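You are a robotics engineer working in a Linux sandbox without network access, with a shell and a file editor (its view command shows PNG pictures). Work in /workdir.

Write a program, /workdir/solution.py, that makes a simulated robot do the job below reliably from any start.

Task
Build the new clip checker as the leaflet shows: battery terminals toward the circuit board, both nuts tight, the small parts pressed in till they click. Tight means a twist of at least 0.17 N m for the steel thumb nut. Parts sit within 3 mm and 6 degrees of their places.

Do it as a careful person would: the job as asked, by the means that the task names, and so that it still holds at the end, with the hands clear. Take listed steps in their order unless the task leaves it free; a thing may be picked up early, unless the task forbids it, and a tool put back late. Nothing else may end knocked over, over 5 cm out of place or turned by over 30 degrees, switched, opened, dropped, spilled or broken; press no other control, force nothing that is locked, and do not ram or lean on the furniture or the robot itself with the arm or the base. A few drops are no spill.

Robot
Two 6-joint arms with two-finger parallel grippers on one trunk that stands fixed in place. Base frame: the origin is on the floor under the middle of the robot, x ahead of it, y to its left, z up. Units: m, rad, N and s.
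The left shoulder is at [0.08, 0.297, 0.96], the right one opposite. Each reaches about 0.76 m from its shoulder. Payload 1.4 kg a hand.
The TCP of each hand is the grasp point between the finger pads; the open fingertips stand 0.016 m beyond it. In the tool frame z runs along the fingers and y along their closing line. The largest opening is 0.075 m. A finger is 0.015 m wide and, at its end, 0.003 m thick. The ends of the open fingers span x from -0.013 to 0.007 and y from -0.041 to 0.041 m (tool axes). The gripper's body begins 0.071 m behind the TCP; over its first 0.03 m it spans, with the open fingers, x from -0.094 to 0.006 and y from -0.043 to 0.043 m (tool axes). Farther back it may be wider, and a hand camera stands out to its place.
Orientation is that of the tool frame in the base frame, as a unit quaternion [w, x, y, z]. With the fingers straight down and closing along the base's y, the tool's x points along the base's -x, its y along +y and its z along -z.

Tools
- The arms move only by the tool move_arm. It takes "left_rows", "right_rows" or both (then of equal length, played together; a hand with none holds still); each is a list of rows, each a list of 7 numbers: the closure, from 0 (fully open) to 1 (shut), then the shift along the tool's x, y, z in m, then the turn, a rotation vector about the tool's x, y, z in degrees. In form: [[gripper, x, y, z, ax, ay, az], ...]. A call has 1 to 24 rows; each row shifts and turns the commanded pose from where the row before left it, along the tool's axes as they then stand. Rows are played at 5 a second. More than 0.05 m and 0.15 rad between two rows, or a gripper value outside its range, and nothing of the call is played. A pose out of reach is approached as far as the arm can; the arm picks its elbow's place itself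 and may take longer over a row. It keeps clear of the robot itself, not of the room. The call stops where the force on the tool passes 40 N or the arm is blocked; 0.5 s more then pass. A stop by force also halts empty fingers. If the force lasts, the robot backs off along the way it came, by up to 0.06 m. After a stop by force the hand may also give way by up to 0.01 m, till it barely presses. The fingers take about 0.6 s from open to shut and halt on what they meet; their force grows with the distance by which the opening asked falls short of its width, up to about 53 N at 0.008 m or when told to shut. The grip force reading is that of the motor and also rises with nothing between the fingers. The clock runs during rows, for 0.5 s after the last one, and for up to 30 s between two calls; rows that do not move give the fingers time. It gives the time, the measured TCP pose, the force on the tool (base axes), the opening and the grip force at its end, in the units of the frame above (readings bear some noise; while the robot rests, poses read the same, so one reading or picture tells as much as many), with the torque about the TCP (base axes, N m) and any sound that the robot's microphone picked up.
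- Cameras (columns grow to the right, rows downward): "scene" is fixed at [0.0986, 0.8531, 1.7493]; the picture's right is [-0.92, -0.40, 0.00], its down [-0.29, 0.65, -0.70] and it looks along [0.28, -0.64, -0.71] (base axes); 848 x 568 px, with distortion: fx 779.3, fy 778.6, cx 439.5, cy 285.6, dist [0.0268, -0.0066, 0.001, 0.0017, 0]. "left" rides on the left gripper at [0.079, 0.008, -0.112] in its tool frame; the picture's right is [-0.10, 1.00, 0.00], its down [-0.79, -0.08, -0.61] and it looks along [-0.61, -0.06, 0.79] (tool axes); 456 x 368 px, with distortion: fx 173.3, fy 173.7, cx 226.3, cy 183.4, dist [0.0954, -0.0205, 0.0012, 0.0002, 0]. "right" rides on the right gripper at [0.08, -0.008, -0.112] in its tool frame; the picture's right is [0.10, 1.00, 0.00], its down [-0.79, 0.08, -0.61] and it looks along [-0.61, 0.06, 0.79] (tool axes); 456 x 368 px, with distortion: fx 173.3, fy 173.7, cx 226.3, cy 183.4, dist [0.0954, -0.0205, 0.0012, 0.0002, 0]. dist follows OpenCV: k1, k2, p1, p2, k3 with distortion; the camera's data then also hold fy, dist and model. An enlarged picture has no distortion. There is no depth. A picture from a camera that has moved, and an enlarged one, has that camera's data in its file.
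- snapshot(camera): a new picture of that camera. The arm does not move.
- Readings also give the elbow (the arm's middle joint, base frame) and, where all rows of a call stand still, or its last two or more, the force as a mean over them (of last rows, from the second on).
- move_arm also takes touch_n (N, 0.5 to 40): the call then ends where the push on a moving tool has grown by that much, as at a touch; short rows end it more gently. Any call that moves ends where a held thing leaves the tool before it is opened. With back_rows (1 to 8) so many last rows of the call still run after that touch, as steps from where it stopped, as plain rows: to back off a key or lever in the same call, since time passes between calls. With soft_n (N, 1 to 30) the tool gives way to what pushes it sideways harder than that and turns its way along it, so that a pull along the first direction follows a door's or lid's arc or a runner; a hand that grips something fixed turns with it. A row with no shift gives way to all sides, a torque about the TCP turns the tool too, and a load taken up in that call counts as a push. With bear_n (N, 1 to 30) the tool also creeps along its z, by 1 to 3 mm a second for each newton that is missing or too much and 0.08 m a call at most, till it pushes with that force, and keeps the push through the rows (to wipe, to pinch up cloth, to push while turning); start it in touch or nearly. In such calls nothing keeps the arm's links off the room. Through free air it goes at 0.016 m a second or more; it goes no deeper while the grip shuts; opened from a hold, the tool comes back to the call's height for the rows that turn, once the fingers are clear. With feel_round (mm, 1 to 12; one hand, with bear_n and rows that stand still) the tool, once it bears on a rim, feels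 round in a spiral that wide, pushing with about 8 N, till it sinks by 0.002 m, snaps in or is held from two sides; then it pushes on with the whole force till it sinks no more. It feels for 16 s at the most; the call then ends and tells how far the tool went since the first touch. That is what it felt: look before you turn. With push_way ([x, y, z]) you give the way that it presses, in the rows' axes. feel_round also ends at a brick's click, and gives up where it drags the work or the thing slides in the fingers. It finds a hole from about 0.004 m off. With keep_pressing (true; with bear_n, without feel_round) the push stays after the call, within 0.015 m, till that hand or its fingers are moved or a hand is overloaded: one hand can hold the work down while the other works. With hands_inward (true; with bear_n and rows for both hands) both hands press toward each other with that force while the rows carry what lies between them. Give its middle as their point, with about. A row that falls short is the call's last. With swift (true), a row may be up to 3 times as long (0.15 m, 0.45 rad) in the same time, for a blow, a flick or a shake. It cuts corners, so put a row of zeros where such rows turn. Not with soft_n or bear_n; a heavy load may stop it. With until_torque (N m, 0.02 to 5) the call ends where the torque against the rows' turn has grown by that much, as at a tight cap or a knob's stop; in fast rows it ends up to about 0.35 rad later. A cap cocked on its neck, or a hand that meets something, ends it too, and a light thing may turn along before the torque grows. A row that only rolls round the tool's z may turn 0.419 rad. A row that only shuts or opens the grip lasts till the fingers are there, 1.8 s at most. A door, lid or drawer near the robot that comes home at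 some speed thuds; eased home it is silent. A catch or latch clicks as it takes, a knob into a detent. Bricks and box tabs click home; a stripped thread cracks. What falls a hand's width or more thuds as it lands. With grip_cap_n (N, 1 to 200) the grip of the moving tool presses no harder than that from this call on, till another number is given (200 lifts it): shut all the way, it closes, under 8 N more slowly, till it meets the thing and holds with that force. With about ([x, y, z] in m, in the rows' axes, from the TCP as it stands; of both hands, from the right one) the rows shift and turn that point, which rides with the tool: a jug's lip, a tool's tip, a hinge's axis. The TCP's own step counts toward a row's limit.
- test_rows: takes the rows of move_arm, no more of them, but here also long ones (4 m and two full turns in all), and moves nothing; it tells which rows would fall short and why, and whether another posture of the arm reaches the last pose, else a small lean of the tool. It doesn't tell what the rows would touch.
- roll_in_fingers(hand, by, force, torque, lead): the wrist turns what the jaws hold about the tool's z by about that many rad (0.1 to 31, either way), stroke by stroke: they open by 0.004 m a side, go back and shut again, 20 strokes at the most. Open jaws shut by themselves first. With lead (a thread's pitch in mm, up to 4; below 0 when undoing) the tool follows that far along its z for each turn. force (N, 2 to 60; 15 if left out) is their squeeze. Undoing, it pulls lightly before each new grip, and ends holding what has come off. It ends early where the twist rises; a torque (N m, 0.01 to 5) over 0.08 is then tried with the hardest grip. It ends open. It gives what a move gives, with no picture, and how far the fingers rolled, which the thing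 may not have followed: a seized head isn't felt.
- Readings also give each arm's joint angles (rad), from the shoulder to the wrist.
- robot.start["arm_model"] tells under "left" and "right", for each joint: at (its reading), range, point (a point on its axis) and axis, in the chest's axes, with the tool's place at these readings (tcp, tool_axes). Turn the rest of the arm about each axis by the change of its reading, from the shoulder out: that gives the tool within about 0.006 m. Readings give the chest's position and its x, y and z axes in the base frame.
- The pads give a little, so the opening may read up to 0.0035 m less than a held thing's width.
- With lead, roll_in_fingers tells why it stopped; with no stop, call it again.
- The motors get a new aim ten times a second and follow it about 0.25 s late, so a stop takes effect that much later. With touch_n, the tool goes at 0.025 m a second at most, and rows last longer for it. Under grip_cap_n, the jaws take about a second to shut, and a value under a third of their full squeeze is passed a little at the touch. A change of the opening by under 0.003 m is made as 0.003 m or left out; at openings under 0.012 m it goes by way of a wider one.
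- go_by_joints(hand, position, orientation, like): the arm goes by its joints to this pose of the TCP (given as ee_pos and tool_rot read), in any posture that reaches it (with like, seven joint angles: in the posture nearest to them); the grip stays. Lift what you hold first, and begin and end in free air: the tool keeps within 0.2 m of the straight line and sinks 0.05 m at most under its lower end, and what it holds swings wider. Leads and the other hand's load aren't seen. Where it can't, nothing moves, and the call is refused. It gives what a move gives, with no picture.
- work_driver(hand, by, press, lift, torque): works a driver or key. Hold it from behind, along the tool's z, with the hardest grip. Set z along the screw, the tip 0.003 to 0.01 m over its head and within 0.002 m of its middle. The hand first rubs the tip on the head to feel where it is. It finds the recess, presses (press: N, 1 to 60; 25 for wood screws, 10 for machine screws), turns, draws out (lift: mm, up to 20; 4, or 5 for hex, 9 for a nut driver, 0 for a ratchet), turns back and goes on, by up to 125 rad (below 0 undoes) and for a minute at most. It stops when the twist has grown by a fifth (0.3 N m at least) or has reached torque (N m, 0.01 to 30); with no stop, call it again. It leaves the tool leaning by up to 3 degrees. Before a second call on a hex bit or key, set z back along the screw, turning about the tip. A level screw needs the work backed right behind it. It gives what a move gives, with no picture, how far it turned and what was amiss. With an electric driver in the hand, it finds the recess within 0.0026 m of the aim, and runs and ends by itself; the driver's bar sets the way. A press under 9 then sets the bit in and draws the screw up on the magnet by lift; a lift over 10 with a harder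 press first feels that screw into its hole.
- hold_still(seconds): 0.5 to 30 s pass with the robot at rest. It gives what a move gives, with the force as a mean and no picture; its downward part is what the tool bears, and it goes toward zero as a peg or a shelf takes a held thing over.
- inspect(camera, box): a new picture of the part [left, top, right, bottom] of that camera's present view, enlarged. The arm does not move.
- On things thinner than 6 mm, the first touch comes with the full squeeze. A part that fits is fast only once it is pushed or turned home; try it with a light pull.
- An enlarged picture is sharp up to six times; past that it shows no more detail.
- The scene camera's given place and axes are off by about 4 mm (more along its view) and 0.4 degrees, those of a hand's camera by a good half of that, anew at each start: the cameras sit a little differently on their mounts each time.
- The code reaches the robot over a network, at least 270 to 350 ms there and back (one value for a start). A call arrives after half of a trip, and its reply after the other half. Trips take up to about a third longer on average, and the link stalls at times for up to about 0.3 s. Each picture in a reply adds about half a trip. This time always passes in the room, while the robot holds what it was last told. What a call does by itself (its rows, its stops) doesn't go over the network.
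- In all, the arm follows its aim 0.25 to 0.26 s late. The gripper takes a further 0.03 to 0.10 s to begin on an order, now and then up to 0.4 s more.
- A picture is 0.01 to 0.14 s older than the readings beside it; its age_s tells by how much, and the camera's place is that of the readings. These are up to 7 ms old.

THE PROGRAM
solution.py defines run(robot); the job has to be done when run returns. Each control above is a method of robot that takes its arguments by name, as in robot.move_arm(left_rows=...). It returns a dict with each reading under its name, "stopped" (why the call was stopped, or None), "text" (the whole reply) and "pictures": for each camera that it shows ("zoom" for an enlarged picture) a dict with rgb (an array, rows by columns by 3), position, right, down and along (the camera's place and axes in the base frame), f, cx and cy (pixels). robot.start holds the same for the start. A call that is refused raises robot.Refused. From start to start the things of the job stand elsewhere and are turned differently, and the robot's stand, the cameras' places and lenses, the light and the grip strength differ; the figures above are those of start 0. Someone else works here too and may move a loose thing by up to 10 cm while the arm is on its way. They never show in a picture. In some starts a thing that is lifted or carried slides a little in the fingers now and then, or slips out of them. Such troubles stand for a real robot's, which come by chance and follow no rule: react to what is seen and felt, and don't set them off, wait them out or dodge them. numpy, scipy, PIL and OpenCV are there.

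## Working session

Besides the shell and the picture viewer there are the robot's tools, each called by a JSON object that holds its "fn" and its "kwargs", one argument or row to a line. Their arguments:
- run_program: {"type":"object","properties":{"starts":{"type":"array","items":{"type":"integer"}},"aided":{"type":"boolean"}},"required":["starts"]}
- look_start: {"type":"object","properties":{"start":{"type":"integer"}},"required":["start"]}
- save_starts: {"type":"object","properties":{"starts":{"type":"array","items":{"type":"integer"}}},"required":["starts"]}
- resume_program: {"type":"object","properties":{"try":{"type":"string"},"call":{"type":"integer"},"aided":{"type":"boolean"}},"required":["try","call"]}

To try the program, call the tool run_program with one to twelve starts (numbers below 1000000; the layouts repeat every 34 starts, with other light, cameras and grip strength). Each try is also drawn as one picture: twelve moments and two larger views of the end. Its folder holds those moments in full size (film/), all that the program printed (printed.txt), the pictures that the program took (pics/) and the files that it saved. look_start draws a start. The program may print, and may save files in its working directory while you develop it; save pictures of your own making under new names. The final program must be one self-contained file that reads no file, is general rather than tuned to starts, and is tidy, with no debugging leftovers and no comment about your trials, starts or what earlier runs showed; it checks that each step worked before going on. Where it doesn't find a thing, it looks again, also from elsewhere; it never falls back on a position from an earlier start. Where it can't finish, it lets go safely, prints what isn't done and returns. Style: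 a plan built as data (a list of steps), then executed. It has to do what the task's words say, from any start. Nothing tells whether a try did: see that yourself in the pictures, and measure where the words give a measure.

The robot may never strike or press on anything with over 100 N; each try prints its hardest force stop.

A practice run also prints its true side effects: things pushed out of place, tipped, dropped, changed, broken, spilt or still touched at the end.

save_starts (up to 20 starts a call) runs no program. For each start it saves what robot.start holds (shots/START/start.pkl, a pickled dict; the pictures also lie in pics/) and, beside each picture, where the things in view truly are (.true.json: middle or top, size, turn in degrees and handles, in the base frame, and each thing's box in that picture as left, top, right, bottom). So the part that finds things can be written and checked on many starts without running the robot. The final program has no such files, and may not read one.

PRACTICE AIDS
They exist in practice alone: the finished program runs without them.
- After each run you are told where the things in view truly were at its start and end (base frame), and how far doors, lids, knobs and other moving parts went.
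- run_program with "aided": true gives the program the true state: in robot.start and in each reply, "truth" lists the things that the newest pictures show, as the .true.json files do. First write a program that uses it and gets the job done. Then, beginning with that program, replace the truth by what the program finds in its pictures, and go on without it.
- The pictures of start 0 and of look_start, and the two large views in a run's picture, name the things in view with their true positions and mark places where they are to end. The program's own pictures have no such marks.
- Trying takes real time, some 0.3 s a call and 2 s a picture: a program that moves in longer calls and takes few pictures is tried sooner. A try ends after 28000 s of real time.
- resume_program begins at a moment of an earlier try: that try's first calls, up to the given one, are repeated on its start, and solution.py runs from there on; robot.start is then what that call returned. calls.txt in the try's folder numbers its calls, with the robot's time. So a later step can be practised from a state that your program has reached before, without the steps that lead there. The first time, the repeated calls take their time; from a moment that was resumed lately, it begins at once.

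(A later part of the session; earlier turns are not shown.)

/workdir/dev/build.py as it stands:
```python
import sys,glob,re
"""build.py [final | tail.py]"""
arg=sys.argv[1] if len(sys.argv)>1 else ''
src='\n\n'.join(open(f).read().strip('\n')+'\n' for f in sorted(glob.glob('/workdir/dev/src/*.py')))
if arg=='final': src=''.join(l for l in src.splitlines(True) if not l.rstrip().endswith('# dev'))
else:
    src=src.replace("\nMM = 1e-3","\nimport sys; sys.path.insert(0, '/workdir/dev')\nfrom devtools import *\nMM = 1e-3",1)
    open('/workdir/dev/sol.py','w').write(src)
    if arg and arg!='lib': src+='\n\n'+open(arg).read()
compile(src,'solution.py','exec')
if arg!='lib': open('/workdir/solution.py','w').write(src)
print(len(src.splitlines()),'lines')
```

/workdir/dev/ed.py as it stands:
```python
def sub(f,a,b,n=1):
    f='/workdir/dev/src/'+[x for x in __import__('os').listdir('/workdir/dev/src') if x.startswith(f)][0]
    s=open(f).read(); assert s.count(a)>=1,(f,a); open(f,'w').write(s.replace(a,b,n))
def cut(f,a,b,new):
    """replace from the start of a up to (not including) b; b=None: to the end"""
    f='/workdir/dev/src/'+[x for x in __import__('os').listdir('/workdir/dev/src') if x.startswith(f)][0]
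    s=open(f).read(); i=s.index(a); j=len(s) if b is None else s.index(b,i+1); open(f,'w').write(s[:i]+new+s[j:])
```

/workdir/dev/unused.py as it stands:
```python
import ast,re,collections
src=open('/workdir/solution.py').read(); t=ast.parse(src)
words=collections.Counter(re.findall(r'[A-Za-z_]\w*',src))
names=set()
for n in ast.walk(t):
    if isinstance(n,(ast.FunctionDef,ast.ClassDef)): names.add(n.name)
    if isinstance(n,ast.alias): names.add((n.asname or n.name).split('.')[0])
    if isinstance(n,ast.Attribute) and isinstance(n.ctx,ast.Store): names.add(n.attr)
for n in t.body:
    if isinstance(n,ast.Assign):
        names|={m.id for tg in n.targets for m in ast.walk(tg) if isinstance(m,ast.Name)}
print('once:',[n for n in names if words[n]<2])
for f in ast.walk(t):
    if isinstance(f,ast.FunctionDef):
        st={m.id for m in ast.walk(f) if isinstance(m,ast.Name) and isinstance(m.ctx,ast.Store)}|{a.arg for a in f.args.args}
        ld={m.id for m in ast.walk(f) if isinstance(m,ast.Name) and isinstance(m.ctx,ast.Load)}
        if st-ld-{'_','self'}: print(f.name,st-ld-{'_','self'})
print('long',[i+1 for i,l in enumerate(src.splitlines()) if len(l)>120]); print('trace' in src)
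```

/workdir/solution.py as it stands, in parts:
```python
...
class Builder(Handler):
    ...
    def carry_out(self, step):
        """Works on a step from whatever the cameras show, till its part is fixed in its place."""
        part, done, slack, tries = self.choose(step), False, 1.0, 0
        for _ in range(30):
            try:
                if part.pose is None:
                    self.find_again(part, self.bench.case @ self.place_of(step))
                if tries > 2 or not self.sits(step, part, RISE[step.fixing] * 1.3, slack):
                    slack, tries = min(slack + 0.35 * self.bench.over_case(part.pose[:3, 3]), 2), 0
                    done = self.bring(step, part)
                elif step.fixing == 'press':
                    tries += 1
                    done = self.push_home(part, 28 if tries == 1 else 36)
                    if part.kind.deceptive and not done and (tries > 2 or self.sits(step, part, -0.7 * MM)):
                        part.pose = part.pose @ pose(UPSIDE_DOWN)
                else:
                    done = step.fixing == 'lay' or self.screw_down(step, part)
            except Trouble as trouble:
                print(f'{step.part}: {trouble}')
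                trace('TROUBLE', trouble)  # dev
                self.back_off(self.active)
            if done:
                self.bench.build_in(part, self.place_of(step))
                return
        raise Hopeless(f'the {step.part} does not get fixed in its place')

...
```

```bash
cd /workdir/dev; cat src/h_grips*
```

```text
# ---------------------------------------------------------------- Choosing grips

LEANS = np.add.outer([0, 90, 180, 270], [0, 10, 20, 28, 35, 40, 45, 50, 55, 62, 70, 80]).ravel() * DEG
REGRIP, HOVER, STROKE_STEP, NUT_WIDTH = 6.0, 35 * MM, 8, 24.4 * MM

# Ways to shove a part: how deep under its top (mm), how far behind it the fingers start (1 is clear of it), and a fine.
SHOVES = [(9, 1, 0), (6, 1, 3), (3, 0.8, 7), (3, 0.3, 10), (2, 0, 15)]


@lru_cache(None)
def grips(kind):
    """The ways to take a kind of part: the tool's poses in the part's frame, the widths, and how poor each hold is."""
    found = []
    for axis in range(kind.round, 2 if kind.floor else 3):
        size, middle, e = np.array(kind.grip, float), np.array(kind.grip_at, float), np.roll(np.eye(3), -axis, 0)
        if kind.round and axis == 1:
            size[0] = 4
        elif kind.round:
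            size, middle = np.array([4, 4, (kind.shape.high - kind.shape.low)[2] / MM]), np.zeros(3)
        half = e[1:] @ size / 2
        face = middle + (grid(*[np.linspace(-1, 1, 25)[1::2]] * 2) * half) @ e[1:]
        turns = [np.c_[np.cross(y, z), y, z] for y in (e[0], -e[0])
                 for z in np.cos(LEANS)[:, None] * e[1] + np.sin(LEANS)[:, None] * e[2]]
        asides = np.arange(-4, 6, 1.5) if kind.round else [-3, 0, 3, 6] + [-10, 13] * int(half.max() > 13)
        for R in np.swapaxes(kind.distinct(np.swapaxes(turns, 1, 2)), 1, 2):
            for aside, depth in grid(asides, np.arange(-5, 8, 2)):
                tip = middle + R @ (aside, 0, depth)
                x, _, z = ((face - tip) @ R).T
                touch = ((z < -1) & (z > -34) & (x < 5.5) & (x > 0.84 * z - 4.5)).reshape(12, 12)
                touch = (touch & touch.all(1, keepdims=True) if kind.round else touch).ravel()
                area = 4 * half.prod() * touch.mean()
                if area > 10 and (not kind.floor or tip[2] - 6.5 * abs(R[2, 0]) > kind.floor):
                    lever = norm((face[touch].mean(0) - middle) * (1, 1, 0.3))
                    flaw = 40 / area + (lever / 8) ** 2
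                    found.append((pose(R, tip * MM - R[:, 2] * FINGERTIP), size[axis] * MM, flaw))
    return [np.array(column) for column in zip(*found)]


def way_out(tools):
    """The direction in which the open fingers leave a part: as steeply up as their closing line allows."""
    return unit(UP - tools[..., :3, 1] * tools[..., 2:3, 1])


def effort(arm, relief, tools, width, least=1.5 * MM):
    """The cost of gripping or letting go in each of the tool's poses (infinite if it cannot be), and the opening.

    least is the gap to be kept under the fingers; with a small one, the rest of the hand may get nearer to things
    too, and the joints to their limits.
    """
    cost, opening = np.full(len(tools), np.inf), np.full(len(tools), np.nan)
    tips = grid([-5.5 * MM, 6.5 * MM], [-width / 2, width / 2], [FINGERTIP])
    use = np.nonzero(relief.gap(relief.exact, tools, tips) > max(least, 0))[0]
    for z in (0, HOVER):
        use = use[arm.leeway(shift(z=z) @ tools[use]) > np.interp(least, (0.5 * MM, 1.5 * MM), (0.015, 0.05))]
    hovers = shift(z=HOVER) @ tools[use]
    elbow = np.minimum(inverse(arm.side, hovers), arm.rough_joints(hovers))[:, 2]
    for chunk in np.array_split(np.arange(len(use)), len(use) // 1000 + 1):
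        T = tools[use[chunk]]
        ends, rest = relief.room(arm, T, width, relief.exact, tight=least < 1 * MM)
        strain = (np.maximum(1 - elbow[chunk], 0) / 0.3) ** 2 + 5 * (1 + T[:, 2, 2]) + (T[:, 2, 1] / 0.25) ** 2
        strain += np.where(np.minimum(ends, rest - 1.5 * MM) > least, np.maximum(10 * MM - rest, 0) / (5 * MM), np.inf)
        strain += 2.5 * relief.hides((T @ (0, 0, 0.008, 1))[:, :3], (T @ arm.eye)[:, :3, 3] + HOVER * UP)
        body = move(T, grid([-94, -44, 6], [-66, 66], [-62, -80, -98]) * MM)
        shelf = np.maximum(body[..., 0] - SHELF_FRONT, body[..., 2] - SHELF_TOP).min(1)
        strain += np.where(shelf > 0, np.maximum(20 * MM - shelf, 0) / (6 * MM), np.inf)
        left = np.isfinite(strain)
        for spare, layer, fine in ((16, relief.wide, 0), (16, relief.near, 0.7), (8, relief.near, 1.5),
                                   (6, relief.exact, 4)):
            clear = np.nonzero(left)[0]
            clear = clear[relief.gap(layer, T[clear], hand_points(round(width / MM) + spare)[0]) > least]
            cost[use[chunk][clear]], opening[use[chunk][clear]] = strain[clear] + fine, width + spare * MM
            left[clear] = False
    return cost, opening


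def slant_fine(tools):
    """The cost of fitting a part with the fingers aslant, which gives less room and less control."""
    return 2 * (np.arccos(np.clip(-tools[..., 2, 2], -1, 1)) / (30 * DEG)) ** 2


def failure_fine(arm, tools, failed):
    """The cost of poses of the tool that are like those in which this arm has failed."""
    return sum(3 * np.exp(6 * (np.sum(tools[:, :3, :3] * T[:3, :3], (1, 2)) - 3))
               * (norm((tools - T)[:, :2, 3], axis=1) < 0.05) for by, T in failed if by is arm)


def longest_stroke(arms, relief, T):
    """The arm, and its tool's poses in a nut's frame, that turn the nut at T furthest clockwise in one grip."""
    turns, options = pose(rot(2, -np.arange(0, 360, STROKE_STEP) * DEG)), []
    for arm, lean in itertools.product(arms, range(-10, 56, 5)):
        R = leaning(0, lean)
        tip = np.array([0.145 * lean - 2.3, 0, 6 * abs(R[2, 0]) - 3]) * MM
        seats = turns @ pose(R, tip - R @ (0.5 * MM, 0, FINGERTIP))
        costs = effort(arm, relief, T @ seats, NUT_WIDTH + 4 * MM)[0]
        for first, count in itertools.product(range(len(turns)), range(4, 21)):
            stroke = np.arange(first, first + count) % len(turns)
            options.append(((count - 1) / (1 + 0.06 * costs[stroke].max()), arm, seats[stroke]))
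    worth, arm, seats = max(options, key=lambda option: option[0])
    if worth == 0:
        raise Hopeless('no arm can turn the nut')
    return arm, seats


def wrist_lever(arm, tools, point):
    """The lever by which a push straight down at a point of the tool bends the wrist."""
    return norm(point_rates(arm.side, arm.rough_joints(tools), point)[..., 3:, 2], axis=-1)


def pushing_pose(arms, relief, part):
    """The arm, its tool's pose and the point of it that push best on the top of an upright part."""
    axes = leaning(*grid(np.arange(0, 360, 10), np.arange(-10, 51, 5)).T)
    points = np.c_[np.interp(axes[:, 2, 0], (-0.1, 0.1), (6.5, -5.5)), [(0, 16)] * len(axes)] * MM
    top = part.pose[:3, 3] + (part.kind.shape.high[2] - 0.5 * MM) * UP
    tools = pose(axes, top - (axes @ points[..., None])[..., 0])
    costs = [effort(arm, relief, tools, part.kind.fingertip_gap)[0] + failure_fine(arm, tools, part.failed)
             + (wrist_lever(arm, tools, FINGERTIP * UP) / 0.03) ** 2 for arm in arms]
    a, k = np.unravel_index(np.argmin(costs), np.shape(costs))
    if np.isinf(costs[a][k]):
        raise Hopeless('no arm can press there')
    return arms[a], tools[k], points[k]


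def shoving_poses(point, gap):
    """Poses of the tool in which the lowest bit of the fingers, so far apart, stands on a point."""
    axes = leaning(*grid(np.arange(0, 360, 10), np.arange(-10, 51, 3), np.arange(-30, 31, 10)).T)
    ends = move(pose(axes), hand_points(round(gap / MM))[0])
    lowest = ends[..., 2:].min(1)
    low = ends[..., 2:] < lowest[:, None] + 6 * MM
    return pose(axes, point - np.c_[(ends[..., :2] * low).sum(1) / low.sum(1), lowest])


@dataclass
class Grip:
    """An arm, its tool's pose in the held part's frame, and the gap of the fingers before and after they shut.

    origin is the tool's pose where it takes the part.
    """
    arm: Arm
    seat: np.ndarray
    opening: float
    width: float
    origin: np.ndarray


class Route:
    """How a part gets to its goal, where it may be tilted by one of the tilts: directly, or by way of the mat.

    toll is what going there directly costs on top. If the part is to go directly, aim is the tool's pose at its goal.
    """

    def __init__(self, arms, bench, part, goal, tilts, toll):
        self.toll, self.aim = toll, None
        self.arms, self.part, self.kind, self.relief = arms, part, part.kind, bench.relief(part)
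        self.seats, self.widths, self.flaws = grips(self.kind)
        self.alike = pose(self.kind.symmetry)
        self.goals, self.fines = self.tilted(goal @ self.alike, tilts)
        fines = self.fines[:, None] + slant_fine(self.goals[:, None, :3, :3] @ self.seats[:, :3, :3])
        endings = self.efforts(self.goals, 0.25)[0] + fines[:, None]
        self.finish, self.best_goals = endings.min(0) + self.flaws, endings.argmin(0)

    def tilted(self, poses, tilts):
        """The poses, also tilted a little about their lowest points, and a fine for each."""
        turns = [(np.eye(3), 0)] + [(rot(axis, sign * tilt * DEG), tilt / 3) for tilt in tilts
                                    for axis, sign in grid([0, 1], [1, -1])]
        turns, fines = (np.array(column) for column in zip(*turns))
        R = poses[:, None, :3, :3] @ turns
        before, after = (-(M[..., 2, :] @ self.kind.shape.points.T).min(-1, keepdims=True) for M in (R[:, :1], R))
        lever = (R @ poses[:, None, 2, :3, None])[..., 0] * before
        places = poses[:, None, :3, 3] + lever * (1, 1, 0) + (after - before) * UP
        return pose(R, places).reshape(-1, 4, 4), np.tile(fines, len(poses))

    def efforts(self, poses, skew, least=1.5 * MM):
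        """Costs and openings by pose, arm and grip; the closing line may slope by the sine skew."""
        costs, openings = np.full((2, len(poses), len(self.arms), len(self.seats)), np.inf, np.float32)
        slope, fall = (poses[:, 2, :3] @ self.seats[:, :3, axis].T for axis in (1, 2))
        for width in np.unique(self.widths):
            p, g = np.nonzero((fall < -0.55) & (abs(slope) < skew) & (self.widths == width))
            for a, arm in enumerate(self.arms):
                tools = poses[p] @ self.seats[g]
                costs[p, a, g], openings[p, a, g] = effort(arm, self.relief, tools, width, least)
                costs[p, a, g] += failure_fine(arm, tools, self.part.failed)
        return costs, openings

    @cached_property
    def stages(self):
        """Poses on the mat to put the part down in, the cost of going on from each, and of going there by each grip."""
        kind, relief, poses = self.kind, self.relief, []
        turns = kind.orientations(20)
        upright = [(R @ self.alike[:, :3, :3])[..., 2, 2].max(-1) for R in (turns[:, None], self.part.pose[:3, :3])]
        turns = turns[upright[0] > min(upright[1], 0.9) - 0.8]
        room = cv2.distanceTransform((abs(relief.exact - MAT) < 0.1 * MM).astype(np.uint8), cv2.DIST_L2, 3)
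        cells = grid(*[np.arange(0, count, 8) for count in relief.CELLS])
        cells = cells[np.argsort(-room[tuple(cells.T)])[:np.sum(room[tuple(cells.T)] > 22)]]
        for R in turns:
            free = shift(*(relief.CORNER + cells * MM).T) @ kind.resting(R, (0, 0), MAT)
            free = free[relief.gap(relief.wide, free, kind.shape.bulk) > -1 * MM]
            for _ in range(7):
                poses += list(free[:1])
                free = free[norm((free - free[:1])[:, :2, 3], axis=1) > 0.07]
        poses = np.array(poses).reshape(-1, 4, 4)
        takes, gives = np.zeros((2, len(poses), *self.finish.shape), np.float32)
        for k, T in enumerate(poses):
            alike, fines = self.tilted(T @ self.alike, (10,) * int(T[2, 2] > 0.9))
            costs = self.efforts(alike, 0.1)[0]
            takes[k], gives[k] = costs[fines == 0].min(0), (costs + fines[:, None, None]).min(0)
        onward = self.finish
        for _ in range(4):
            values = (takes + onward).min((1, 2)) + REGRIP
            staged = (gives + values[:, None, None]).min(0, initial=np.inf) + self.flaws
            onward = np.minimum(self.finish, staged)
        return poses, values, staged

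    def take(self, least):
        """The best grip for the part as it lies, or None. It may have to swivel into the fingers.

        least is the gap to be kept under the fingers; below zero, they may brush past things.
        """
        T = self.part.pose
        if self.kind.round:
            T = T @ pose(rot(2, np.arctan2(T[2, 1], T[2, 0])))
        swivels = np.repeat([0, -15, 15], len(self.alike))
        poses = nudge(T, np.outer(swivels * DEG, np.r_[0, 0, 0, UP])) @ np.resize(self.alike, (len(swivels), 4, 4))
        costs, openings = self.efforts(poses, 0.55, least)
        costs += abs(swivels)[:, None, None] / 4
        direct = self.finish + self.toll
        onward = direct if (costs + direct).min() < 2 * REGRIP else np.minimum(direct, self.stages[2])
        p, a, g = np.unravel_index(np.argmin(costs + onward), costs.shape)
        self.cost = (costs + onward)[p, a, g]  # dev
        self.parts = np.array([costs[p, a, g], self.flaws[g], self.finish[a, g] - self.flaws[g], swivels[p]])  # dev
        if np.isinf((costs + onward)[p, a, g]):
            return None
        self.aim = self.goals[self.best_goals[a, g]] @ self.seats[g] if direct[a, g] <= onward[a, g] else None
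        self.part.pose = T @ self.alike[p % len(self.alike)]
        return Grip(self.arms[a], self.seats[g], float(openings[p, a, g]), self.widths[g], poses[p] @ self.seats[g])

    def free_run(self, direction):
        """How far the part has to slide in a direction till it can be gripped; zero if it cannot get so far."""
        for length in np.array([12, 22, 32, 50, 80, 115, 150]) * MM:
            path = shift(*np.outer(direction, np.linspace(0, length, 24))) @ self.part.pose
            if abs(self.relief.gap(self.relief.near, path, self.kind.shape.points)).max() > 2 * MM:
                break
            if np.isfinite(self.efforts(path[-1] @ self.alike, 0.55)[0]).any():
                return length
        return 0

    def shove(self):
        """How to push the part to where it can be gripped: the arm and its tool's poses on the way. Or None.

        The fingers come down as far behind the part, and push as deep under its top, as there is room for.
        """
        T, shape, gap, options = self.part.pose, self.kind.shape, self.kind.fingertip_gap, []
        tools = shoving_poses(np.r_[T[:2, 3], move(T, shape.points)[:, 2].max()], gap)
        rolls = self.kind.round and abs(T[2, 2]) < 0.5
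        for R in rot(2, np.arctan2(T[1, 2], T[0, 2]) + np.arange(0, 360, 90 if rolls else 15) * DEG):
            length = self.free_run(R[:, 0])
            for arm, aside, (depth, behind, fine) in itertools.product(self.arms, (0, -4, 4), SHOVES) if length else ():
                start = -behind * (shape.radius + 10 * MM)
                stops = np.linspace(start, length, int((length - start) / (12 * MM)) + 2)
                way, costs = shift(*R @ grid(stops, [aside * MM], [-depth * MM]).T), np.zeros(len(tools))
                for step in way:
                    use = np.isfinite(costs)
                    costs[use] = np.maximum(costs[use], effort(arm, self.relief, step @ tools[use], gap, -2 * MM)[0])
                cornerwise = np.sin(2 * np.arccos(tools[:, :3, 1] @ R[:, 0])) ** 2
                costs += failure_fine(arm, way[0] @ tools, self.part.failed) + 3 * cornerwise
                costs += fine + abs(aside) + length / (15 * MM)
                options.append((costs.min(), arm, way @ tools[np.argmin(costs)]))
        cost, *shove = min(options, key=lambda option: option[0], default=[np.inf])
        self.cost = cost  # dev
        return shove if np.isfinite(cost) else None

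    def best_put(self, grip, poses, fines):
        """Of some poses for the held part, the best one's cost, that pose, and the opening for letting go there."""
        tools = poses @ grip.seat
        use = np.nonzero((tools[:, 2, 2] < -0.5) & (abs(tools[:, 2, 1]) < 0.3))[0]
        fines = fines[use] + failure_fine(grip.arm, tools[use], self.part.failed)
        for least in (1.5 * MM, 0.5 * MM):
            costs, openings = effort(grip.arm, self.relief, tools[use], grip.width, least)
            if np.isfinite(costs).any():
                k = np.argmin(costs + fines)
                return (costs + fines)[k], poses[use[k]], openings[k]
        return np.inf, None, None

    def give(self, grip):
        """Where to put the part that is truly held so: its pose, whether that is the goal, and the opening."""
        cost, T, opening = self.best_put(grip, self.goals, self.fines + slant_fine(self.goals @ grip.seat))
        if cost + self.toll < (REGRIP if self.aim is None else np.inf):
            return T, True, opening
        if self.aim is not None:
            self.part.failed.append((grip.arm, self.aim))
        stages, values, _ = self.stages
        poses, fines = self.tilted((stages[:, None] @ self.alike).reshape(-1, 4, 4), (6, 12))
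        fines = fines + np.repeat(np.minimum(values, 100), len(poses) // max(len(stages), 1))
        for drop in (0, 3 * MM):
            cost, T, opening = self.best_put(grip, shift(z=drop) @ poses, fines)
            if np.isfinite(cost):
                return T, False, opening
        raise Trouble(f'there is no room to put the {self.part.name} down')
```

```bash
cd /workdir/dev; cat src/i_handling*; cat src/k_plan*
```

```text
# ---------------------------------------------------------------- Picking up and putting down

def raised(tool, by=HOVER):
    return shift(*way_out(tool) * by) @ tool


class Handler(Finder):
    """Takes parts and puts them down, each time by what the hand's own camera shows just before."""

    def spot_part(self, arm, part, expected):
        """Where this arm sees a part that should lie about at the expected pose, or None.

        One picture tells a small part's distance poorly, so its height is taken mostly as expected.
        """
        shape = part.kind.shape
        picture = self.picture(arm, expected[:3, 3], shape.radius + 12 * MM, self.bench.things(part))
        spread = deviation((5, 5, 3), (1.5, 1.5, 3))
        guesses = [nudge(expected, np.r_[0, 0, z * MM, 0, 0, yaw * DEG]) for z, yaw in grid([-4, 0, 4], [-3, 0, 3])]
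        fit = locate(shape, guesses, [picture], 14 * MM, spread, 4)
        prior = pose(expected[:3, :3], fit.pose[:3, 3])
        fit = polish(shape, fit, [picture], spread, deviation(0.6, 0.03 / shape.radius), 5, prior)
        trace_fit('sight ' + part.name, shape, fit, [picture], 'moved', offset(expected, fit.pose) / deviation(1, 1))  # dev
        if fit.share < 0.4 or norm((fit.pose - expected)[:3, 3]) > 25 * MM:
            return None
        trust = np.sqrt(part.kind.plainness)
        height = expected[2, 3] + trust * (fit.pose - expected)[2, 3]
        return pose(fit.pose[:3, :3], picture.on_level(picture.project(fit.pose[:3, 3]), height))

    def sight_part(self, arm, part, expected):
        seen = self.spot_part(arm, part, expected)
        if seen is None:
            part.lose()
            raise Trouble(f'the {part.name} is not where it was')
        return seen

    def sight_held(self, part, grip):
        """Finds how the part truly sits in the fingers."""
        arm, shape, plainness = grip.arm, part.kind.shape, part.kind.plainness
        if not -5 * MM < arm.opening - grip.width < 2.7 * MM:
            raise Trouble(f'the {part.name} is not held as planned')
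        expected = arm.pose @ inv(grip.seat)
        picture = self.picture(arm, expected[:3, 3], shape.radius + 8 * MM, self.bench.things(part))
        across = arm.pose[:3, 1]
        aside = unit(np.cross(across, (expected - picture.camera)[:3, 3]))
        spread = deviation((2, 0.5, 2 * plainness), np.array([1.5, 6, 1.5]) * plainness)
        options = dict(spread=spread, axes=np.c_[aside, across, np.cross(aside, across)], prior=expected)
        guesses = nudge(expected, np.outer([0, -4, 4, -9, 9], np.r_[0, 0, 0, across * DEG]))
        fit = best_of([refine(shape, expected, [picture], **options),
                       locate(shape, guesses, [picture], 5 * MM, keep=3, **options)])
        jolt = deviation((0.6, 0.2, 0.6), np.array([0.01, 0.03, 0.01]) / shape.radius)
        fit = polish(shape, fit, [picture], jolt=jolt, tries=6, **options)
        trace_fit('held ' + part.name, shape, fit, [picture], 'moved', np.kron(np.eye(2), arm.pose[:3, :3].T) @ offset(expected, fit.pose) / deviation(1, 1), 'opening', arm.opening)  # dev
        if fit.share < 0.24:
            raise Trouble(f'the {part.name} does not show between the fingers')
        grip.seat, part.pose = inv(fit.pose) @ arm.pose, fit.pose

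    def spot_case(self, arm, point, radius, case, held=None):
        """The fit of the case as this arm sees it round a point, past the part that it holds; or None."""
        picture = self.picture(arm, point, radius, self.bench.things()[1:])
        if held is not None:
            picture = picture.without(held.kind.shape, held.pose)
        return self.fit_case(picture, self.bench.assembly, case)

    def sight_case(self, arm, point, radius, case, held=None):
        """The case's pose as this arm sees it; the expected one if it does not show."""
        fit = self.spot_case(arm, point, radius, case, held)
        return case if fit is None else fit.pose

    def approach(self, part, arm, tool, opening, height):
        """Goes to above a pose of the tool at a part. Gives that pose, set right by sight.

        The case stands in for a part that is in it or hidden behind it.
        """
        bench, point = self.bench, part.pose[:3, 3]
        self.travel(arm, arm.joints_for(raised(tool, height)))
        arm.open_to(opening)
        hidden = bench.relief(part).hides(point, (arm.pose @ arm.eye)[:3, 3]).any()
        if bench.over_case(point, 0.07 * hidden):
            seen = self.sight_case(arm, point, part.kind.shape.radius + 0.04, bench.case) @ inv(bench.case) @ tool
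        else:
            seen = self.sight_part(arm, part, part.pose) @ inv(part.pose) @ tool
        if norm(offset(tool, seen)[:3]) > 9 * MM:
            part.lose()
            raise Trouble(f'the {part.name} has moved')
        return seen

    def shove(self, part, arm, tools):
        """Pushes a part along with the fingertips, through some poses of the tool, and forgets where it is."""
        part.failed.append((arm, tools[0]))
        seen = self.approach(part, arm, tools[0], part.kind.fingertip_gap, HOVER)
        part.pose = tools[-1] @ inv(tools[1]) @ part.pose
        part.lose()
        for tool in [raised(seen, 16 * MM), *seen @ inv(tools[0]) @ tools]:
            arm.glide(tool, 3 * MM)
            arm.settle(tool, 1.5 * MM, tries=3)
            trace('    shove', offset(tool, arm.pose) / deviation(1, 1), 'F', arm.force)  # dev
            if norm(arm.miss(tool, FINGERTIP * UP)) > 6 * MM:
                break
        self.back_off(arm)

    def pick(self, part, grip):
        arm = grip.arm
        tool = grip.origin = self.approach(part, arm, grip.origin, grip.opening, HOVER)
        arm.glide(raised(tool, 16 * MM))
        arm.settle(raised(tool, 16 * MM), 1.5 * MM)
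        arm.glide(raised(tool, 2.5 * MM), 4 * MM)
        arm.settle(tool, 0.9 * MM, tries=5)
        trace('  at grip: miss', offset(tool, arm.pose) / deviation(1, 1), 'F', arm.force)  # dev
        if arm.miss(tool, FINGERTIP * UP)[2] > 3.5 * MM:
            raise Trouble(f'the fingers do not get round the {part.name}')
        arm.shut(part.kind.squeeze)
        trace('  shut: opening', arm.opening * 1e3, 'of', grip.width * 1e3, 'moved', offset(tool, arm.pose) / deviation(1, 1), 'grip force', STATE['last'][arm.name + '_finger_force'])  # dev
        arm.glide(raised(arm.pose))
        self.sight_held(part, grip)

    def hover(self, part, grip, T):
        """Carries the part to above the pose T."""
        self.travel(grip.arm, grip.arm.joints_for(shift(z=HOVER) @ T @ grip.seat), (part, inv(grip.seat)))
        self.sight_held(part, grip)

    def let_go(self, part, grip, opening):
        arm = grip.arm
        arm.bear(0, arm.pose, np.zeros(3))
        part.pose = arm.pose @ inv(grip.seat)
        arm.open_to(opening)
        arm.glide(raised(arm.pose))

    def put_aside(self, part, grip, T, opening):
        """Puts the held part down on the mat, to take it anew."""
        arm, kind = grip.arm, part.kind
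        self.hover(part, grip, T)
        tool = T @ grip.seat
        arm.glide(shift(z=7 * MM) @ tool)
        if arm.lower(tool, 8 * MM, inv(grip.seat)[:3, 3]) > 9 * MM:
            part.failed.append((arm, tool))
            for other in self.bench.neighbours(part, T[:3, 3]):
                other.lose()
            raise Trouble(f'something lies where the {part.name} was to be put down')
        self.let_go(part, grip, opening)
        flat = kind.levelled(part.pose, 60)
        part.pose = kind.resting(flat[:3, :3], flat[:3, 3], MAT)
        seen = self.sight_part(arm, part, part.pose)
        part.pose = kind.resting(kind.levelled(seen, 60)[:3, :3], (seen + part.pose)[:3, 3] / 2, MAT)

    def give_up_grip(self, part, grip):
        """After trouble: brings back what the hand still holds, frees the hand, and forgets where the part is."""
        arm = grip.arm
        part.failed.append((arm, grip.origin))
        with suppress(Trouble):
            arm.play([arm.ordered] * 6)
        with suppress(Trouble):
            if arm.closure == 1 and arm.holding:
                self.travel(arm, arm.joints_for(shift(z=HOVER) @ grip.origin), (part, inv(grip.seat)))
                arm.glide(shift(z=15 * MM) @ grip.origin)
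                arm.lower(grip.origin, 2 * MM, FINGERTIP * UP)
                self.let_go(part, grip, max(grip.opening, arm.opening + 10 * MM))
        if arm.closure == 1:
            part.pose = arm.pose @ inv(grip.seat)
        part.lose()
        self.back_off(arm)

    def back_off(self, arm):
        """Lets go and lifts the hand clear."""
        with suppress(Trouble):
            if arm.holding:
                arm.open_to(arm.opening + 10 * MM)
            if arm.pose[2, 3] < MAT + 0.09:
                arm.glide(raised(arm.pose, 25 * MM))
            arm.open_to(max(arm.opening, 30 * MM))
# ---------------------------------------------------------------- The plan

@dataclass(frozen=True)
class Step:
    """Brings a part to a place on its host (mm: x, y and the height of its foot) and fixes it there in some way.

    depth is how far the part goes down after its foot has reached the rim or the pegs that guide it.
    """
    part: str
    host: str
    place: tuple
    depth: float
    fixing: str


PLAN = [
    Step('battery', 'case', (-34, -26.5, 4), 3, 'lay'),
    Step('ballast', 'case', (-34.5, 25.6, 4), 3, 'lay'),
    Step('circuit board', 'case', (31, 0, 10), 9, 'lay'),
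    Step('buzzer', 'circuit board', (14, -14.1, 2), 5, 'press'),
    Step('relay', 'circuit board', (14, 21, 2), 5, 'press'),
    Step('panel', 'case', (0, 0, 38), 16, 'lay'),
    Step('nut', 'case', (-70, 12, 41.7), 12.3, 'screw'),
    Step('nut', 'case', (70, 12, 41.7), 12.3, 'screw'),
    Step('key top', 'panel', (19, -43, 3.5), 5, 'press'),
    Step('rocker', 'panel', (-35, -37, 3.5), 5, 'press'),
    Step('nest', 'panel', (-25, 18, 3.5), 11, 'press'),
    Step('red lens', 'panel', (22, -16, 3.5), 5, 'press'),
    Step('green lens', 'panel', (22, 12, 3.5), 5, 'press'),
    Step('orange lens', 'panel', (22, 40, 3.5), 5, 'press'),
]


def run(robot):
    builder, to_do = Builder(robot, Bench([Part(step.part) for step in PLAN])), list(PLAN)
    try:
        builder.get_bearings()
        builder.survey()
        while to_do:
            builder.carry_out(to_do[0])
            to_do.pop(0)
        print('The clip checker is built.')
    except (Trouble, Hopeless) as reason:
        print(f'Stopped, because {reason}. Not fitted: {", ".join(step.part for step in to_do)}.')
    finally:
        builder.withdraw()
```

```bash
cd /workdir/dev; cat src/d_arm*; cat x_build.py; cat t87.py
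```

```text
# ---------------------------------------------------------------- The arms

LOW = np.array([-2.583, -1.535, 0.26, -1.535, 0.035, -2.059])
HIGH = np.array([3.019, 2.059, 3.054, 1.535, 3.106, 2.059])
UPPER_ARM, FOREARM, FOREARM_RISE = 0.264, np.hypot(0.245, 0.06), np.arctan2(0.06, 0.245)
WRIST_DROP, WRIST_TO_TCP = 0.074, np.array([0.044, 0.0, 0.1663])
DOWN = np.diag([-1.0, 1.0, -1.0])
STIFFNESS = np.array([80.0, 80, 80, 10, 10, 10])
DRAG = np.array([3, 6, 5, 4, 5, 4]) * 1e-3
MOST_LAG, REACH_RESERVE = 0.155, 7 * MM
WRIST_MOTORS = np.r_[grid([-35, 0, 45, 88], [-33, 0, 33], [-40, 25]), grid([-38, 38], [-40, 40], [50, 105])] * MM

# Deviations of an arm's faults: joint zeros, sag and play of the joints, its foot's place, and its hand's seat.
FAULTS = np.r_[[0.035] * 6, 1e-5, 0.02, 0.02, 0.12, 0.1, 1e-5, [0.001] * 6, [0.008] * 3, [0.002] * 3, [0.005] * 3]


def links(side, q):
    """The poses of the wrist (before its last two joints) and of the tool; side is 1 for the left arm, else -1."""
    heading = rot(2, -side * q[..., 0])
    upper, fore = q[..., 1], q[..., 1] + q[..., 2] - np.pi / 2 - FOREARM_RISE
    pitch = q[..., 1] + q[..., 2] + q[..., 3] - np.pi
    out = 0.02 + UPPER_ARM * np.sin(upper) + FOREARM * np.cos(fore) - WRIST_DROP * np.sin(pitch)
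    rise = UPPER_ARM * np.cos(upper) - FOREARM * np.sin(fore) - WRIST_DROP * np.cos(pitch)
    centre = heading[..., 0] * out[..., None] + UP * rise[..., None] + (0.06, 0.3 * side, 0.96)
    wrist = heading @ rot(1, pitch)
    tool = wrist @ rot(0, side * (q[..., 4] - np.pi / 2)) @ rot(2, side * q[..., 5]) @ DOWN
    return pose(wrist, centre), pose(tool, centre + tool @ WRIST_TO_TCP)


def forward(side, q):
    return links(side, q)[1]


def inverse(side, T, farther=0.0):
    """The joint angles for a pose of the tool, or for one that lies farther out from the shoulder."""
    centre = T[..., :3, 3] - T[..., :3, :3] @ WRIST_TO_TCP - (0.06, 0.3 * side, 0.96)
    heading = np.arctan2(centre[..., 1], centre[..., 0])
    M = rot(2, -heading) @ T[..., :3, :3] @ DOWN
    pitch, roll = np.arctan2(M[..., 0, 2], M[..., 2, 2]), np.arctan2(M[..., 1, 0], M[..., 1, 1])
    lean = -np.arcsin(np.clip(M[..., 1, 2], -1, 1))
    out = np.hypot(centre[..., 0], centre[..., 1]) + farther - 0.02 + WRIST_DROP * np.sin(pitch)
    rise = centre[..., 2] + WRIST_DROP * np.cos(pitch)
    bend = np.arccos(np.clip((out ** 2 + rise ** 2 - UPPER_ARM ** 2 - FOREARM ** 2) / (2 * UPPER_ARM * FOREARM), -1, 1))
    shoulder = np.arctan2(out, rise) - np.arctan2(FOREARM * np.sin(bend), UPPER_ARM + FOREARM * np.cos(bend))
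    elbow = bend + FOREARM_RISE
    return np.stack([-side * heading, shoulder, elbow, pitch + np.pi - shoulder - elbow, np.pi / 2 + side * lean,
                     side * roll], -1)


def leeway(q):
    """How far the joints are from their nearest limit."""
    return np.minimum(q - LOW, HIGH - q).min(-1)


def point_rates(side, q, point):
    """How fast a point of the tool moves with each joint: one row a joint."""
    places = forward(side, q[..., None, :] + 1e-5 * np.eye(7, 6, -1)) @ np.r_[point, 1]
    return (places[..., 1:, :3] - places[..., :1, :3]) / 1e-5


def eased(path):
    """A path from its first point on, sped up and slowed down so gently that the soft arm does not swing."""
    weights = np.convolve(np.ones(3) / 3, np.ones(4) / 4)
    padded = np.pad(path, ((4, 6), (0, 0)), 'edge')
    return np.transpose([np.convolve(column, weights, 'valid') for column in padded.T])


def camera_pose(shot):
    axes = Rotation.from_matrix(np.c_[shot['right'], shot['down'], shot['along']]).as_matrix()
    return pose(axes, shot['position'])


class Arm:
    """One arm with its camera. It turns readings into true poses, and true poses into rows."""

    def __init__(self, robot, name):
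        self.robot, self.name, self.side = robot, name, 1 if name == 'left' else -1
        self.read(robot.start)
        self.lens = robot.start['pictures'][name]
        self.eye = inv(forward(self.side, self.joints)) @ camera_pose(self.lens)
        self.faults = np.zeros(len(FAULTS))
        self.home, self.ordered, self.in_step = self.joints, self.joints, False
        self.closure, self.squeeze = 0.0, 200
        self.sounds, self.stops, self.white = [], 0, np.full(3, 128.0)

    def read(self, reply):
        """Takes the joints from a reply, and sharpens their rounded readings by the finer one of the tool's place."""
        q = np.delete(reply[self.name + '_joint angles'], 2)
        rates, miss = point_rates(self.side, q, (0, 0, 0)), reply[self.name + '_ee_pos'] - forward(self.side, q)[:3, 3]
        self.joints = q + rates @ np.linalg.solve(rates.T @ rates + 0.08 * np.eye(3), miss)
        self.opening = reply[self.name + '_gripper_width']
        self.force = np.array(reply.get(self.name + '_mean force', reply[self.name + '_force']))
        self.moment = np.array(reply[self.name + '_moment'])

    def bent(self, q, lag, faults):
        """What the true joint angles have beyond the readings q, while the motors pull ahead by lag."""
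        levers = point_rates(self.side, q, (-0.044, 0, -0.12))[..., 2]
        return faults[:6] - faults[6:12] * levers + faults[12:18] * np.tanh(lag / 0.002)

    def true_pose(self, q, lag=0.0, faults=None):
        faults = self.faults if faults is None else faults
        chain = forward(self.side, q + self.bent(q, lag, faults))
        return shift(*faults[18:21]) @ chain @ nudge(np.eye(4), faults[21:])

    def joints_for(self, T, rounds=2):
        """The readings at which the tool truly stands at T."""
        q = true = inverse(self.side, shift(*-self.faults[18:21]) @ T @ inv(nudge(np.eye(4), self.faults[21:])))
        for _ in range(rounds):
            q = true - self.bent(q, 0.0, self.faults)
        return q

    def rough_joints(self, T):
        return inverse(self.side, shift(*-self.faults[18:21]) @ T) - self.faults[:6]

    def leeway(self, T):
        """How far the joints stay from their limits at T, both as they are read and as they may truly be."""
        read = self.rough_joints(T)
        true = inverse(self.side, T, REACH_RESERVE)
        return np.minimum(np.minimum(leeway(read), read[..., 2] - 0.37), leeway(true) + 0.04 * (true[..., 2] > LOW[2]))

    def lifted(self, tools, lift):
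        """Joint angles for poses raised by lift; the tool leans outward where it would else be out of reach."""
        tools = shift(z=lift) @ tools
        for _ in range(20):
            q = inverse(self.side, tools, REACH_RESERVE + 3 * MM)
            short = (q[:, 2] < 0.45) | (q[:, 3] > HIGH[3] - 0.02)
            axis = rot(2, -self.side * q[:, 0])[..., 1]
            tools = nudge(tools, np.c_[0 * axis, -1.5 * DEG * axis] * short[:, None])
        return np.clip(self.joints_for(tools), LOW + 0.01, HIGH - 0.01)

    @property
    def pose(self):
        return self.true_pose(self.joints, self.ordered - self.joints)

    @property
    def astray(self):
        """Whether the arm is farther from where it was ordered than friction explains."""
        miss = offset(*forward(self.side, np.array([self.ordered, self.joints])))
        return norm(miss[:3]) > 8 * MM or norm(miss[3:]) > 3 * DEG

    @property
    def holding(self):
        """Whether something keeps the fingers farther apart than they are ordered to be."""
        return self.opening - (1 - self.closure) * WIDEST > 3.5 * MM

    @property
    def snapped(self):
        """Whether a part was heard to snap in, and not to pop out again."""
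        return [sound for sound in self.sounds if sound in ('snap', 'pop')][-1:] == ['snap']

    def call(self, control, **arguments):
        try:
            reply = getattr(self.robot, control)(**arguments)
        except self.robot.Refused as refusal:
            raise Trouble(f'{control} was refused: {refusal}') from refusal
        self.sounds += re.findall(r'\w+', ' '.join(re.findall('heard:(.*)', reply['text'])))
        return reply

    def jump(self, q):
        """Goes to joint angles through free air, which also tells for sure what the arm was last ordered."""
        T = forward(self.side, q)
        x, y, z, w = Rotation.from_matrix(T[:3, :3]).as_quat().tolist()
        reply = self.call('go_by_joints', hand=self.name, position=T[:3, 3].tolist(), orientation=[w, x, y, z],
                          like=np.insert(q, 2, 0).tolist())
        self.read(reply)
        self.ordered, self.in_step = (self.joints, False) if reply['stopped'] else (q, True)

    def play(self, path, closure=None, **options):
        """Orders the joints along a path, one row or more for each of its points."""
        self.closure = self.closure if closure is None else closure
        points = [self.ordered]
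        for q in np.clip(path, LOW - 0.02, HIGH + 0.02):
            for count in itertools.count(1):
                between = np.linspace(points[-1], q, count + 1)
                tools = forward(self.side, between)
                steps = norm(offset(tools[:-1], tools[1:]).reshape(-1, 2, 3), axis=2)
                if (steps <= (0.047, 0.142)).all():
                    break
            points += list(between[1:])
        tools = forward(self.side, np.array(points))
        steps = inv(tools[:-1]) @ tools[1:]
        rows = np.c_[np.full(len(steps), self.closure), steps[:, :3, 3], turn_of(steps) / DEG]
        for first in range(0, len(rows), 24):
            reply = self.call('move_arm', **{self.name + '_rows': rows[first:first + 24].tolist()},
                              grip_cap_n=self.squeeze, **options)
            self.read(reply)
            self.ordered = points[min(first + 24, len(rows))]
            trace_call(self, reply)  # dev
            gave_way = (self.ordered - self.joints)[1] > 0.9 * MOST_LAG and self.force[2] < 12
            self.stops = self.stops + 1 if reply['stopped'] else 0
            if reply['stopped'] or gave_way:
                self.ordered, self.in_step = self.joints, False
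                if self.stops > 6:
                    raise Hopeless(f'the {self.name} arm is stuck')
                raise Trouble(f'the {self.name} arm was stopped: {reply["stopped"] or "it gave way"}')

    def sweep(self, way):
        """Follows a way of joint angles at an even pace, in eased stretches."""
        tools = forward(self.side, way)
        steps = np.c_[norm(offset(tools[:-1], tools[1:]).reshape(-1, 2, 3), axis=2), abs(np.diff(way[:, 1:3], axis=0))]
        effort = np.r_[0, np.cumsum((steps / (0.045, 0.135, 0.05, 0.07)).max(1))]
        stops = np.linspace(0, effort[-1], int(effort[-1]) + 2)
        path = np.transpose([np.interp(stops, effort, column) for column in way.T])
        for first in range(0, len(path) - 1, 18):
            self.play(eased(np.r_[[self.ordered], path[first + 1:first + 19]]))

    def twist(self, path, torque):
        """Follows a path of joint angles till the torque against it has grown by so much. Tells whether it has."""
        try:
            self.play(eased(np.r_[[self.ordered], path]), until_torque=torque)
        except Trouble as stop:
            if 'torque grew' not in str(stop):
                raise
            return True
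        return False

    def open_to(self, opening):
        closure = float(np.clip(1 - opening / WIDEST, 0, 1))
        if abs(closure - self.closure) > 0.01:
            self.play([self.ordered] * 2, closure)

    def shut(self, squeeze):
        self.squeeze = squeeze
        self.play([self.ordered] * 5, 1.0)

    def glide(self, T, pace=8 * MM):
        """Moves the tool to T along a straight line, by so much a row."""
        now = self.pose
        way = offset(now, T)
        count = int(max(norm(way[:3]) / pace, norm(way[3:]) / (8 * pace))) + 1
        path = self.joints_for(nudge(now, np.linspace(0, 1, count + 1)[:, None] * way))
        path += self.joints - path[0]
        lag = DRAG * np.clip(np.diff(path, axis=0) * count / 0.004, -1, 1)
        self.play(eased(np.r_[[self.ordered], path[1:] + lag]))

    def correct(self, T, onward):
        """Orders half of the way that the tool still lacks to T, and all of the way from there to onward."""
        here, there, after = self.joints_for(np.array([self.pose, T, onward]))
        self.play([self.ordered + (there - here) / 2 + after - there])

    def miss(self, T, point):
        """Where a point of the tool is, from where the pose T would put it."""
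        return (self.pose - T)[:3] @ np.r_[point, 1]

    def settle(self, T, within, point=FINGERTIP * UP, tries=6):
        """Corrects what friction leaves over, till a point of the tool is where T puts it."""
        for _ in range(tries):
            if norm(self.miss(T, point) * (1, 1, 0.5)) > within:
                self.correct(T, T)

    def lower(self, T, beyond, point):
        """Lowers the tool in small steps till it meets something or is so far beyond T. Gives its height over T."""
        height = self.miss(T, point)[2]
        for _ in range(40):
            self.correct(shift(z=height) @ T, shift(z=height - 1.5 * MM) @ T)
            before, height = height, self.miss(T, point)[2]
            lag = (forward(self.side, self.joints) - forward(self.side, self.ordered))[2] @ np.r_[point, 1]
            trace('    lower', self.miss(T, point) * 1e3, 'lag', lag * 1e3, 'F', self.force)  # dev
            if height < -beyond or (lag > 7 * MM and before - height < 0.7 * MM):
                break
        return height

    def bear(self, force, T, point):
        """Pushes straight down with a point of the tool, which stays in line with the pose T.

        More force than the shoulder holds for long is given for a moment only.
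        """
        here, there = self.joints_for(np.array([self.pose, shift(z=self.miss(T, point)[2]) @ T]))
        rest, give = self.joints + there - here, -point_rates(self.side, self.joints, point)[:, 2] / STIFFNESS
        lasting = min(force, MOST_LAG / give[1])
        path = np.linspace(self.ordered, rest + lasting * give, 4)[1:]
        self.play(np.r_[path, [rest + force * give] * 2, path[-1:], path[-1:]] if force > lasting else path)

    def picture(self, point, radius):
        """An enlarged picture of what lies within radius of a point."""
        local = move(inv(self.pose @ self.eye), point)
        ray = local[:2] / local[2]
        spread = 1 + ray @ ray * (self.lens['dist'][0] + ray @ ray * self.lens['dist'][1])
        size = np.array(self.lens['rgb'].shape[1::-1])
        half = size * np.clip(self.lens['f'] * radius * norm(local) / local[2] ** 2 / size[1], 1 / 12, 1 / 2)
        middle = np.clip((self.lens['cx'], self.lens['cy']) + self.lens['f'] * ray * spread, half, size - half)
        box = np.r_[middle - half, middle + half].round().astype(int).tolist()
        shot = self.call('inspect', camera=self.name, box=box)['pictures']['zoom']
        picture = Picture(shot['rgb'], shot['f'], (shot['cx'], shot['cy']), self.pose @ self.eye, self.white)
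        trace_picture(self, picture)  # dev
        return picture

    def find_fingers(self):
        """Corrects the camera's mount by where it sees the open fingers."""
        picture = self.picture(self.pose[:3, 3], 0.05)
        shape, spread = fingers(self.opening), deviation(2.5, 0.2)
        fit = polish(shape, refine(shape, self.pose, [picture], spread), [picture], spread, spread / 2, 6, self.pose)
        trace_fit('fingers', shape, fit, [picture])  # dev
        if fit.share > 0.25:
            self.eye = inv(fit.pose) @ picture.camera

    def calibrate(self, sightings, case, anchored):
        """Fits the faults to sightings of the case (joints, lag, its pose in the camera). Gives the case's pose."""
        q, lag, seen = (np.array(column) for column in zip(*sightings))
        loose = deviation((50, 50, 0), (0, 0, 6)) * (not anchored)

        def misses(x):
            faults = x[6:] * FAULTS
            found = self.true_pose(q, lag, faults) @ self.eye @ seen
            miss = offset(found, nudge(case, x[:6] * loose)) / deviation(0.5, 0.15)
            return np.r_[(miss / (1 + (miss / 3) ** 2) ** 0.25).ravel(), x]

        x = least_squares(misses, np.r_[np.zeros(6), self.faults / FAULTS], max_nfev=40).x
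        self.faults = x[6:] * FAULTS
        self.residual = misses(x)[:6 * len(q)].reshape(-1, 6) * deviation(0.5, 0.15)  # dev
        return nudge(case, x[:6] * loose)
def run(robot):
    import traceback
    robot=Counted(robot)
    F=Builder(robot,Bench([Part(s.part) for s in PLAN])); cache=f'/workdir/cache/{start_no()}.pkl'
    try:
        first=0
        if RESUME: first=resume(F,RESUME)
        elif os.path.exists(cache) and CACHE: load_state(F,cache); F.active=F.arms[0]
        else:
            F.get_bearings(); F.survey(); save_state(F,cache)
        for k,step in enumerate(PLAN):
            if k<first or k not in STEPS: continue
            trace('STEP',k,step.part,'cpu',time.process_time(),'real',time.time()-STATE['t0']); checkpoint(F,k)
            F.carry_out(step); checkpoint(F,k+1)
        trace('DONE cpu',time.process_time(),'real',time.time()-STATE['t0'])
    except Exception: trace(traceback.format_exc()); print('failed')
    F.withdraw()
RESUME=None; STEPS=range(14); CACHE=False
from t62 import *
b,arms=load('/workdir/runs/038_start39/state/13.pkl'); F=Builder.__new__(Builder); F.bench=b
part=b.parts[0]; print(part.name,move(inv(b.case),part.pose[:3,3])*1e3,part.pose[:3,2],b.case[:3,3],[a.faults[18:21]*1e3 for a in arms])
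step=PLAN[13]; goal=shift(z=RISE['press'])@b.case@F.place_of(step)
for k in range(4):
    r=Route(arms,b,part,goal,(3,),0); s=r.shove()
    if not s: print('none'); break
    arm,tools=s; e=move(tools[0],hand_points(6)[0]); low=e[np.argsort(e[:,2])[:4]]
    print(arm.name,r.cost,'lowest',((low-part.pose[:3,3])*1e3).round(1).tolist(),'z',tools[0][:3,2].round(2),'y',tools[0][:3,1].round(2),arm.joints_for(tools[0]),arm.joints_for(tools[-1]))
    part.failed.append((arm,tools[0]))
```

```bash
cd /workdir/dev; PYTHONPATH=. python3 - <<'E'
from ed import *
sub('j_','for _ in range(30):','for _ in range(60):')
E
python3 build.py final; python3 unused.py; wc /workdir/solution.py; cp -r src src_039; sed -n 1,110p /workdir/solution.py; grep -n "trace\|STATE\|# dev\|open(\|pickle" /workdir/solution.py
```

```text
2233 lines
once: ['run']
long []
True
  2233  15110 117940 /workdir/solution.py
"""Builds the clip checker with a two-armed robot.

The hand cameras are calibrated on the case, the loose parts are found by fitting their shapes to picture edges,
and the steps of PLAN are carried out one by one: look, plan a grip, move the part, and look again.
"""
import copy
import itertools
import re
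from contextlib import suppress
from dataclasses import dataclass, field
from functools import cached_property, lru_cache

import cv2
import numpy as np
from scipy.optimize import least_squares
from scipy.spatial.transform import Rotation

MM = 1e-3
DEG = np.pi / 180
UP = np.array([0.0, 0.0, 1.0])
inv, norm = np.linalg.inv, np.linalg.norm


class Trouble(Exception):
    """Something did not go as planned; the step looks again and goes on from what it sees."""


class Hopeless(Exception):
    """A step cannot be done."""


# ---------------------------------------------------------------- Poses

def rot(axis, angle):
    angle = np.asarray(angle, float)
    j, k = (axis + 1) % 3, (axis + 2) % 3
    R = np.zeros(angle.shape + (3, 3))
    R[..., axis, axis] = 1
    R[..., j, j] = R[..., k, k] = np.cos(angle)
    R[..., k, j], R[..., j, k] = np.sin(angle), -np.sin(angle)
    return R


def pose(R=np.eye(3), p=(0, 0, 0)):
    R, p = np.asarray(R, float), np.asarray(p, float)
    T = np.zeros(np.broadcast_shapes(R.shape[:-2], p.shape[:-1]) + (4, 4))
    T[..., :3, :3], T[..., :3, 3], T[..., 3, 3] = R, p, 1
    return T


def shift(x=0.0, y=0.0, z=0.0):
    return pose(p=np.stack(np.broadcast_arrays(x, y, z), -1))


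def move(T, points):
    return points @ np.swapaxes(T[..., :3, :3], -1, -2) + (T[:3, 3] if T.ndim == 2 else T[..., None, :3, 3])


def unit(v):
    return v / np.maximum(norm(v, axis=-1, keepdims=True), 1e-12)


def turn_of(R):
    return Rotation.from_matrix(R[..., :3, :3]).as_rotvec()


def nudge(T, x):
    """Shifts a pose by x[:3] and turns it about its own origin by x[3:], both in the outer axes."""
    return pose(Rotation.from_rotvec(x[..., 3:]).as_matrix() @ T[..., :3, :3], T[..., :3, 3] + x[..., :3])


def offset(A, B):
    """The nudge that leads from pose A to pose B."""
    turn = turn_of(B[..., :3, :3] @ np.swapaxes(A[..., :3, :3], -1, -2))
    return np.concatenate([B[..., :3, 3] - A[..., :3, 3], turn], -1)


def swing(a, b):
    """The smallest turn that takes the direction a into b, as a rotation vector."""
    axis = np.cross(a, b)
    return unit(axis) * np.arctan2(norm(axis), a @ b)


def grid(*axes):
    return np.stack(np.meshgrid(*axes, indexing='ij'), -1).reshape(-1, len(axes))


def deviation(shifts, turns):
    """A pose's uncertainty from millimetres and degrees, each one number or three."""
    return np.r_[np.ones(3) * shifts * MM, np.ones(3) * turns * DEG]


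# ---------------------------------------------------------------- Shapes (all sizes in mm)

def turned(profile, x=0, y=0, z=0, sides=24):
    """Rings of a round body from (radius, height) pairs, listed from below outward and up."""
    a = np.arange(sides) * 2 * np.pi / sides
    return MM * np.array([np.c_[x + r * np.cos(a), y + r * np.sin(a), z + h + 0 * a] for r, h in profile])


def boxed(length, width, profile, x=0, y=0, z=0):
    """Rings of a box from (inset, height) pairs; an inset of None closes the face."""
    corners = np.array([[1, 1], [-1, 1], [-1, -1], [1, -1]])
    halves = [(0, 0) if inset is None else (length / 2 - inset, width / 2 - inset) for inset, _ in profile]
    return MM * np.array([np.c_[corners * half + (x, y), [z + h] * 4] for half, (_, h) in zip(halves, profile)])


def round_socket(outer, inner, floor, top, x, y):
    return turned([(outer, floor), (outer, top), (inner + 0.9, top), (inner, top - 1), (inner, floor)], x, y)

851:        turns = sorted((R for R in turns if abs(abs(R) @ size - size).max() < 3.5 * MM), key=lambda R: -np.trace(R))
```

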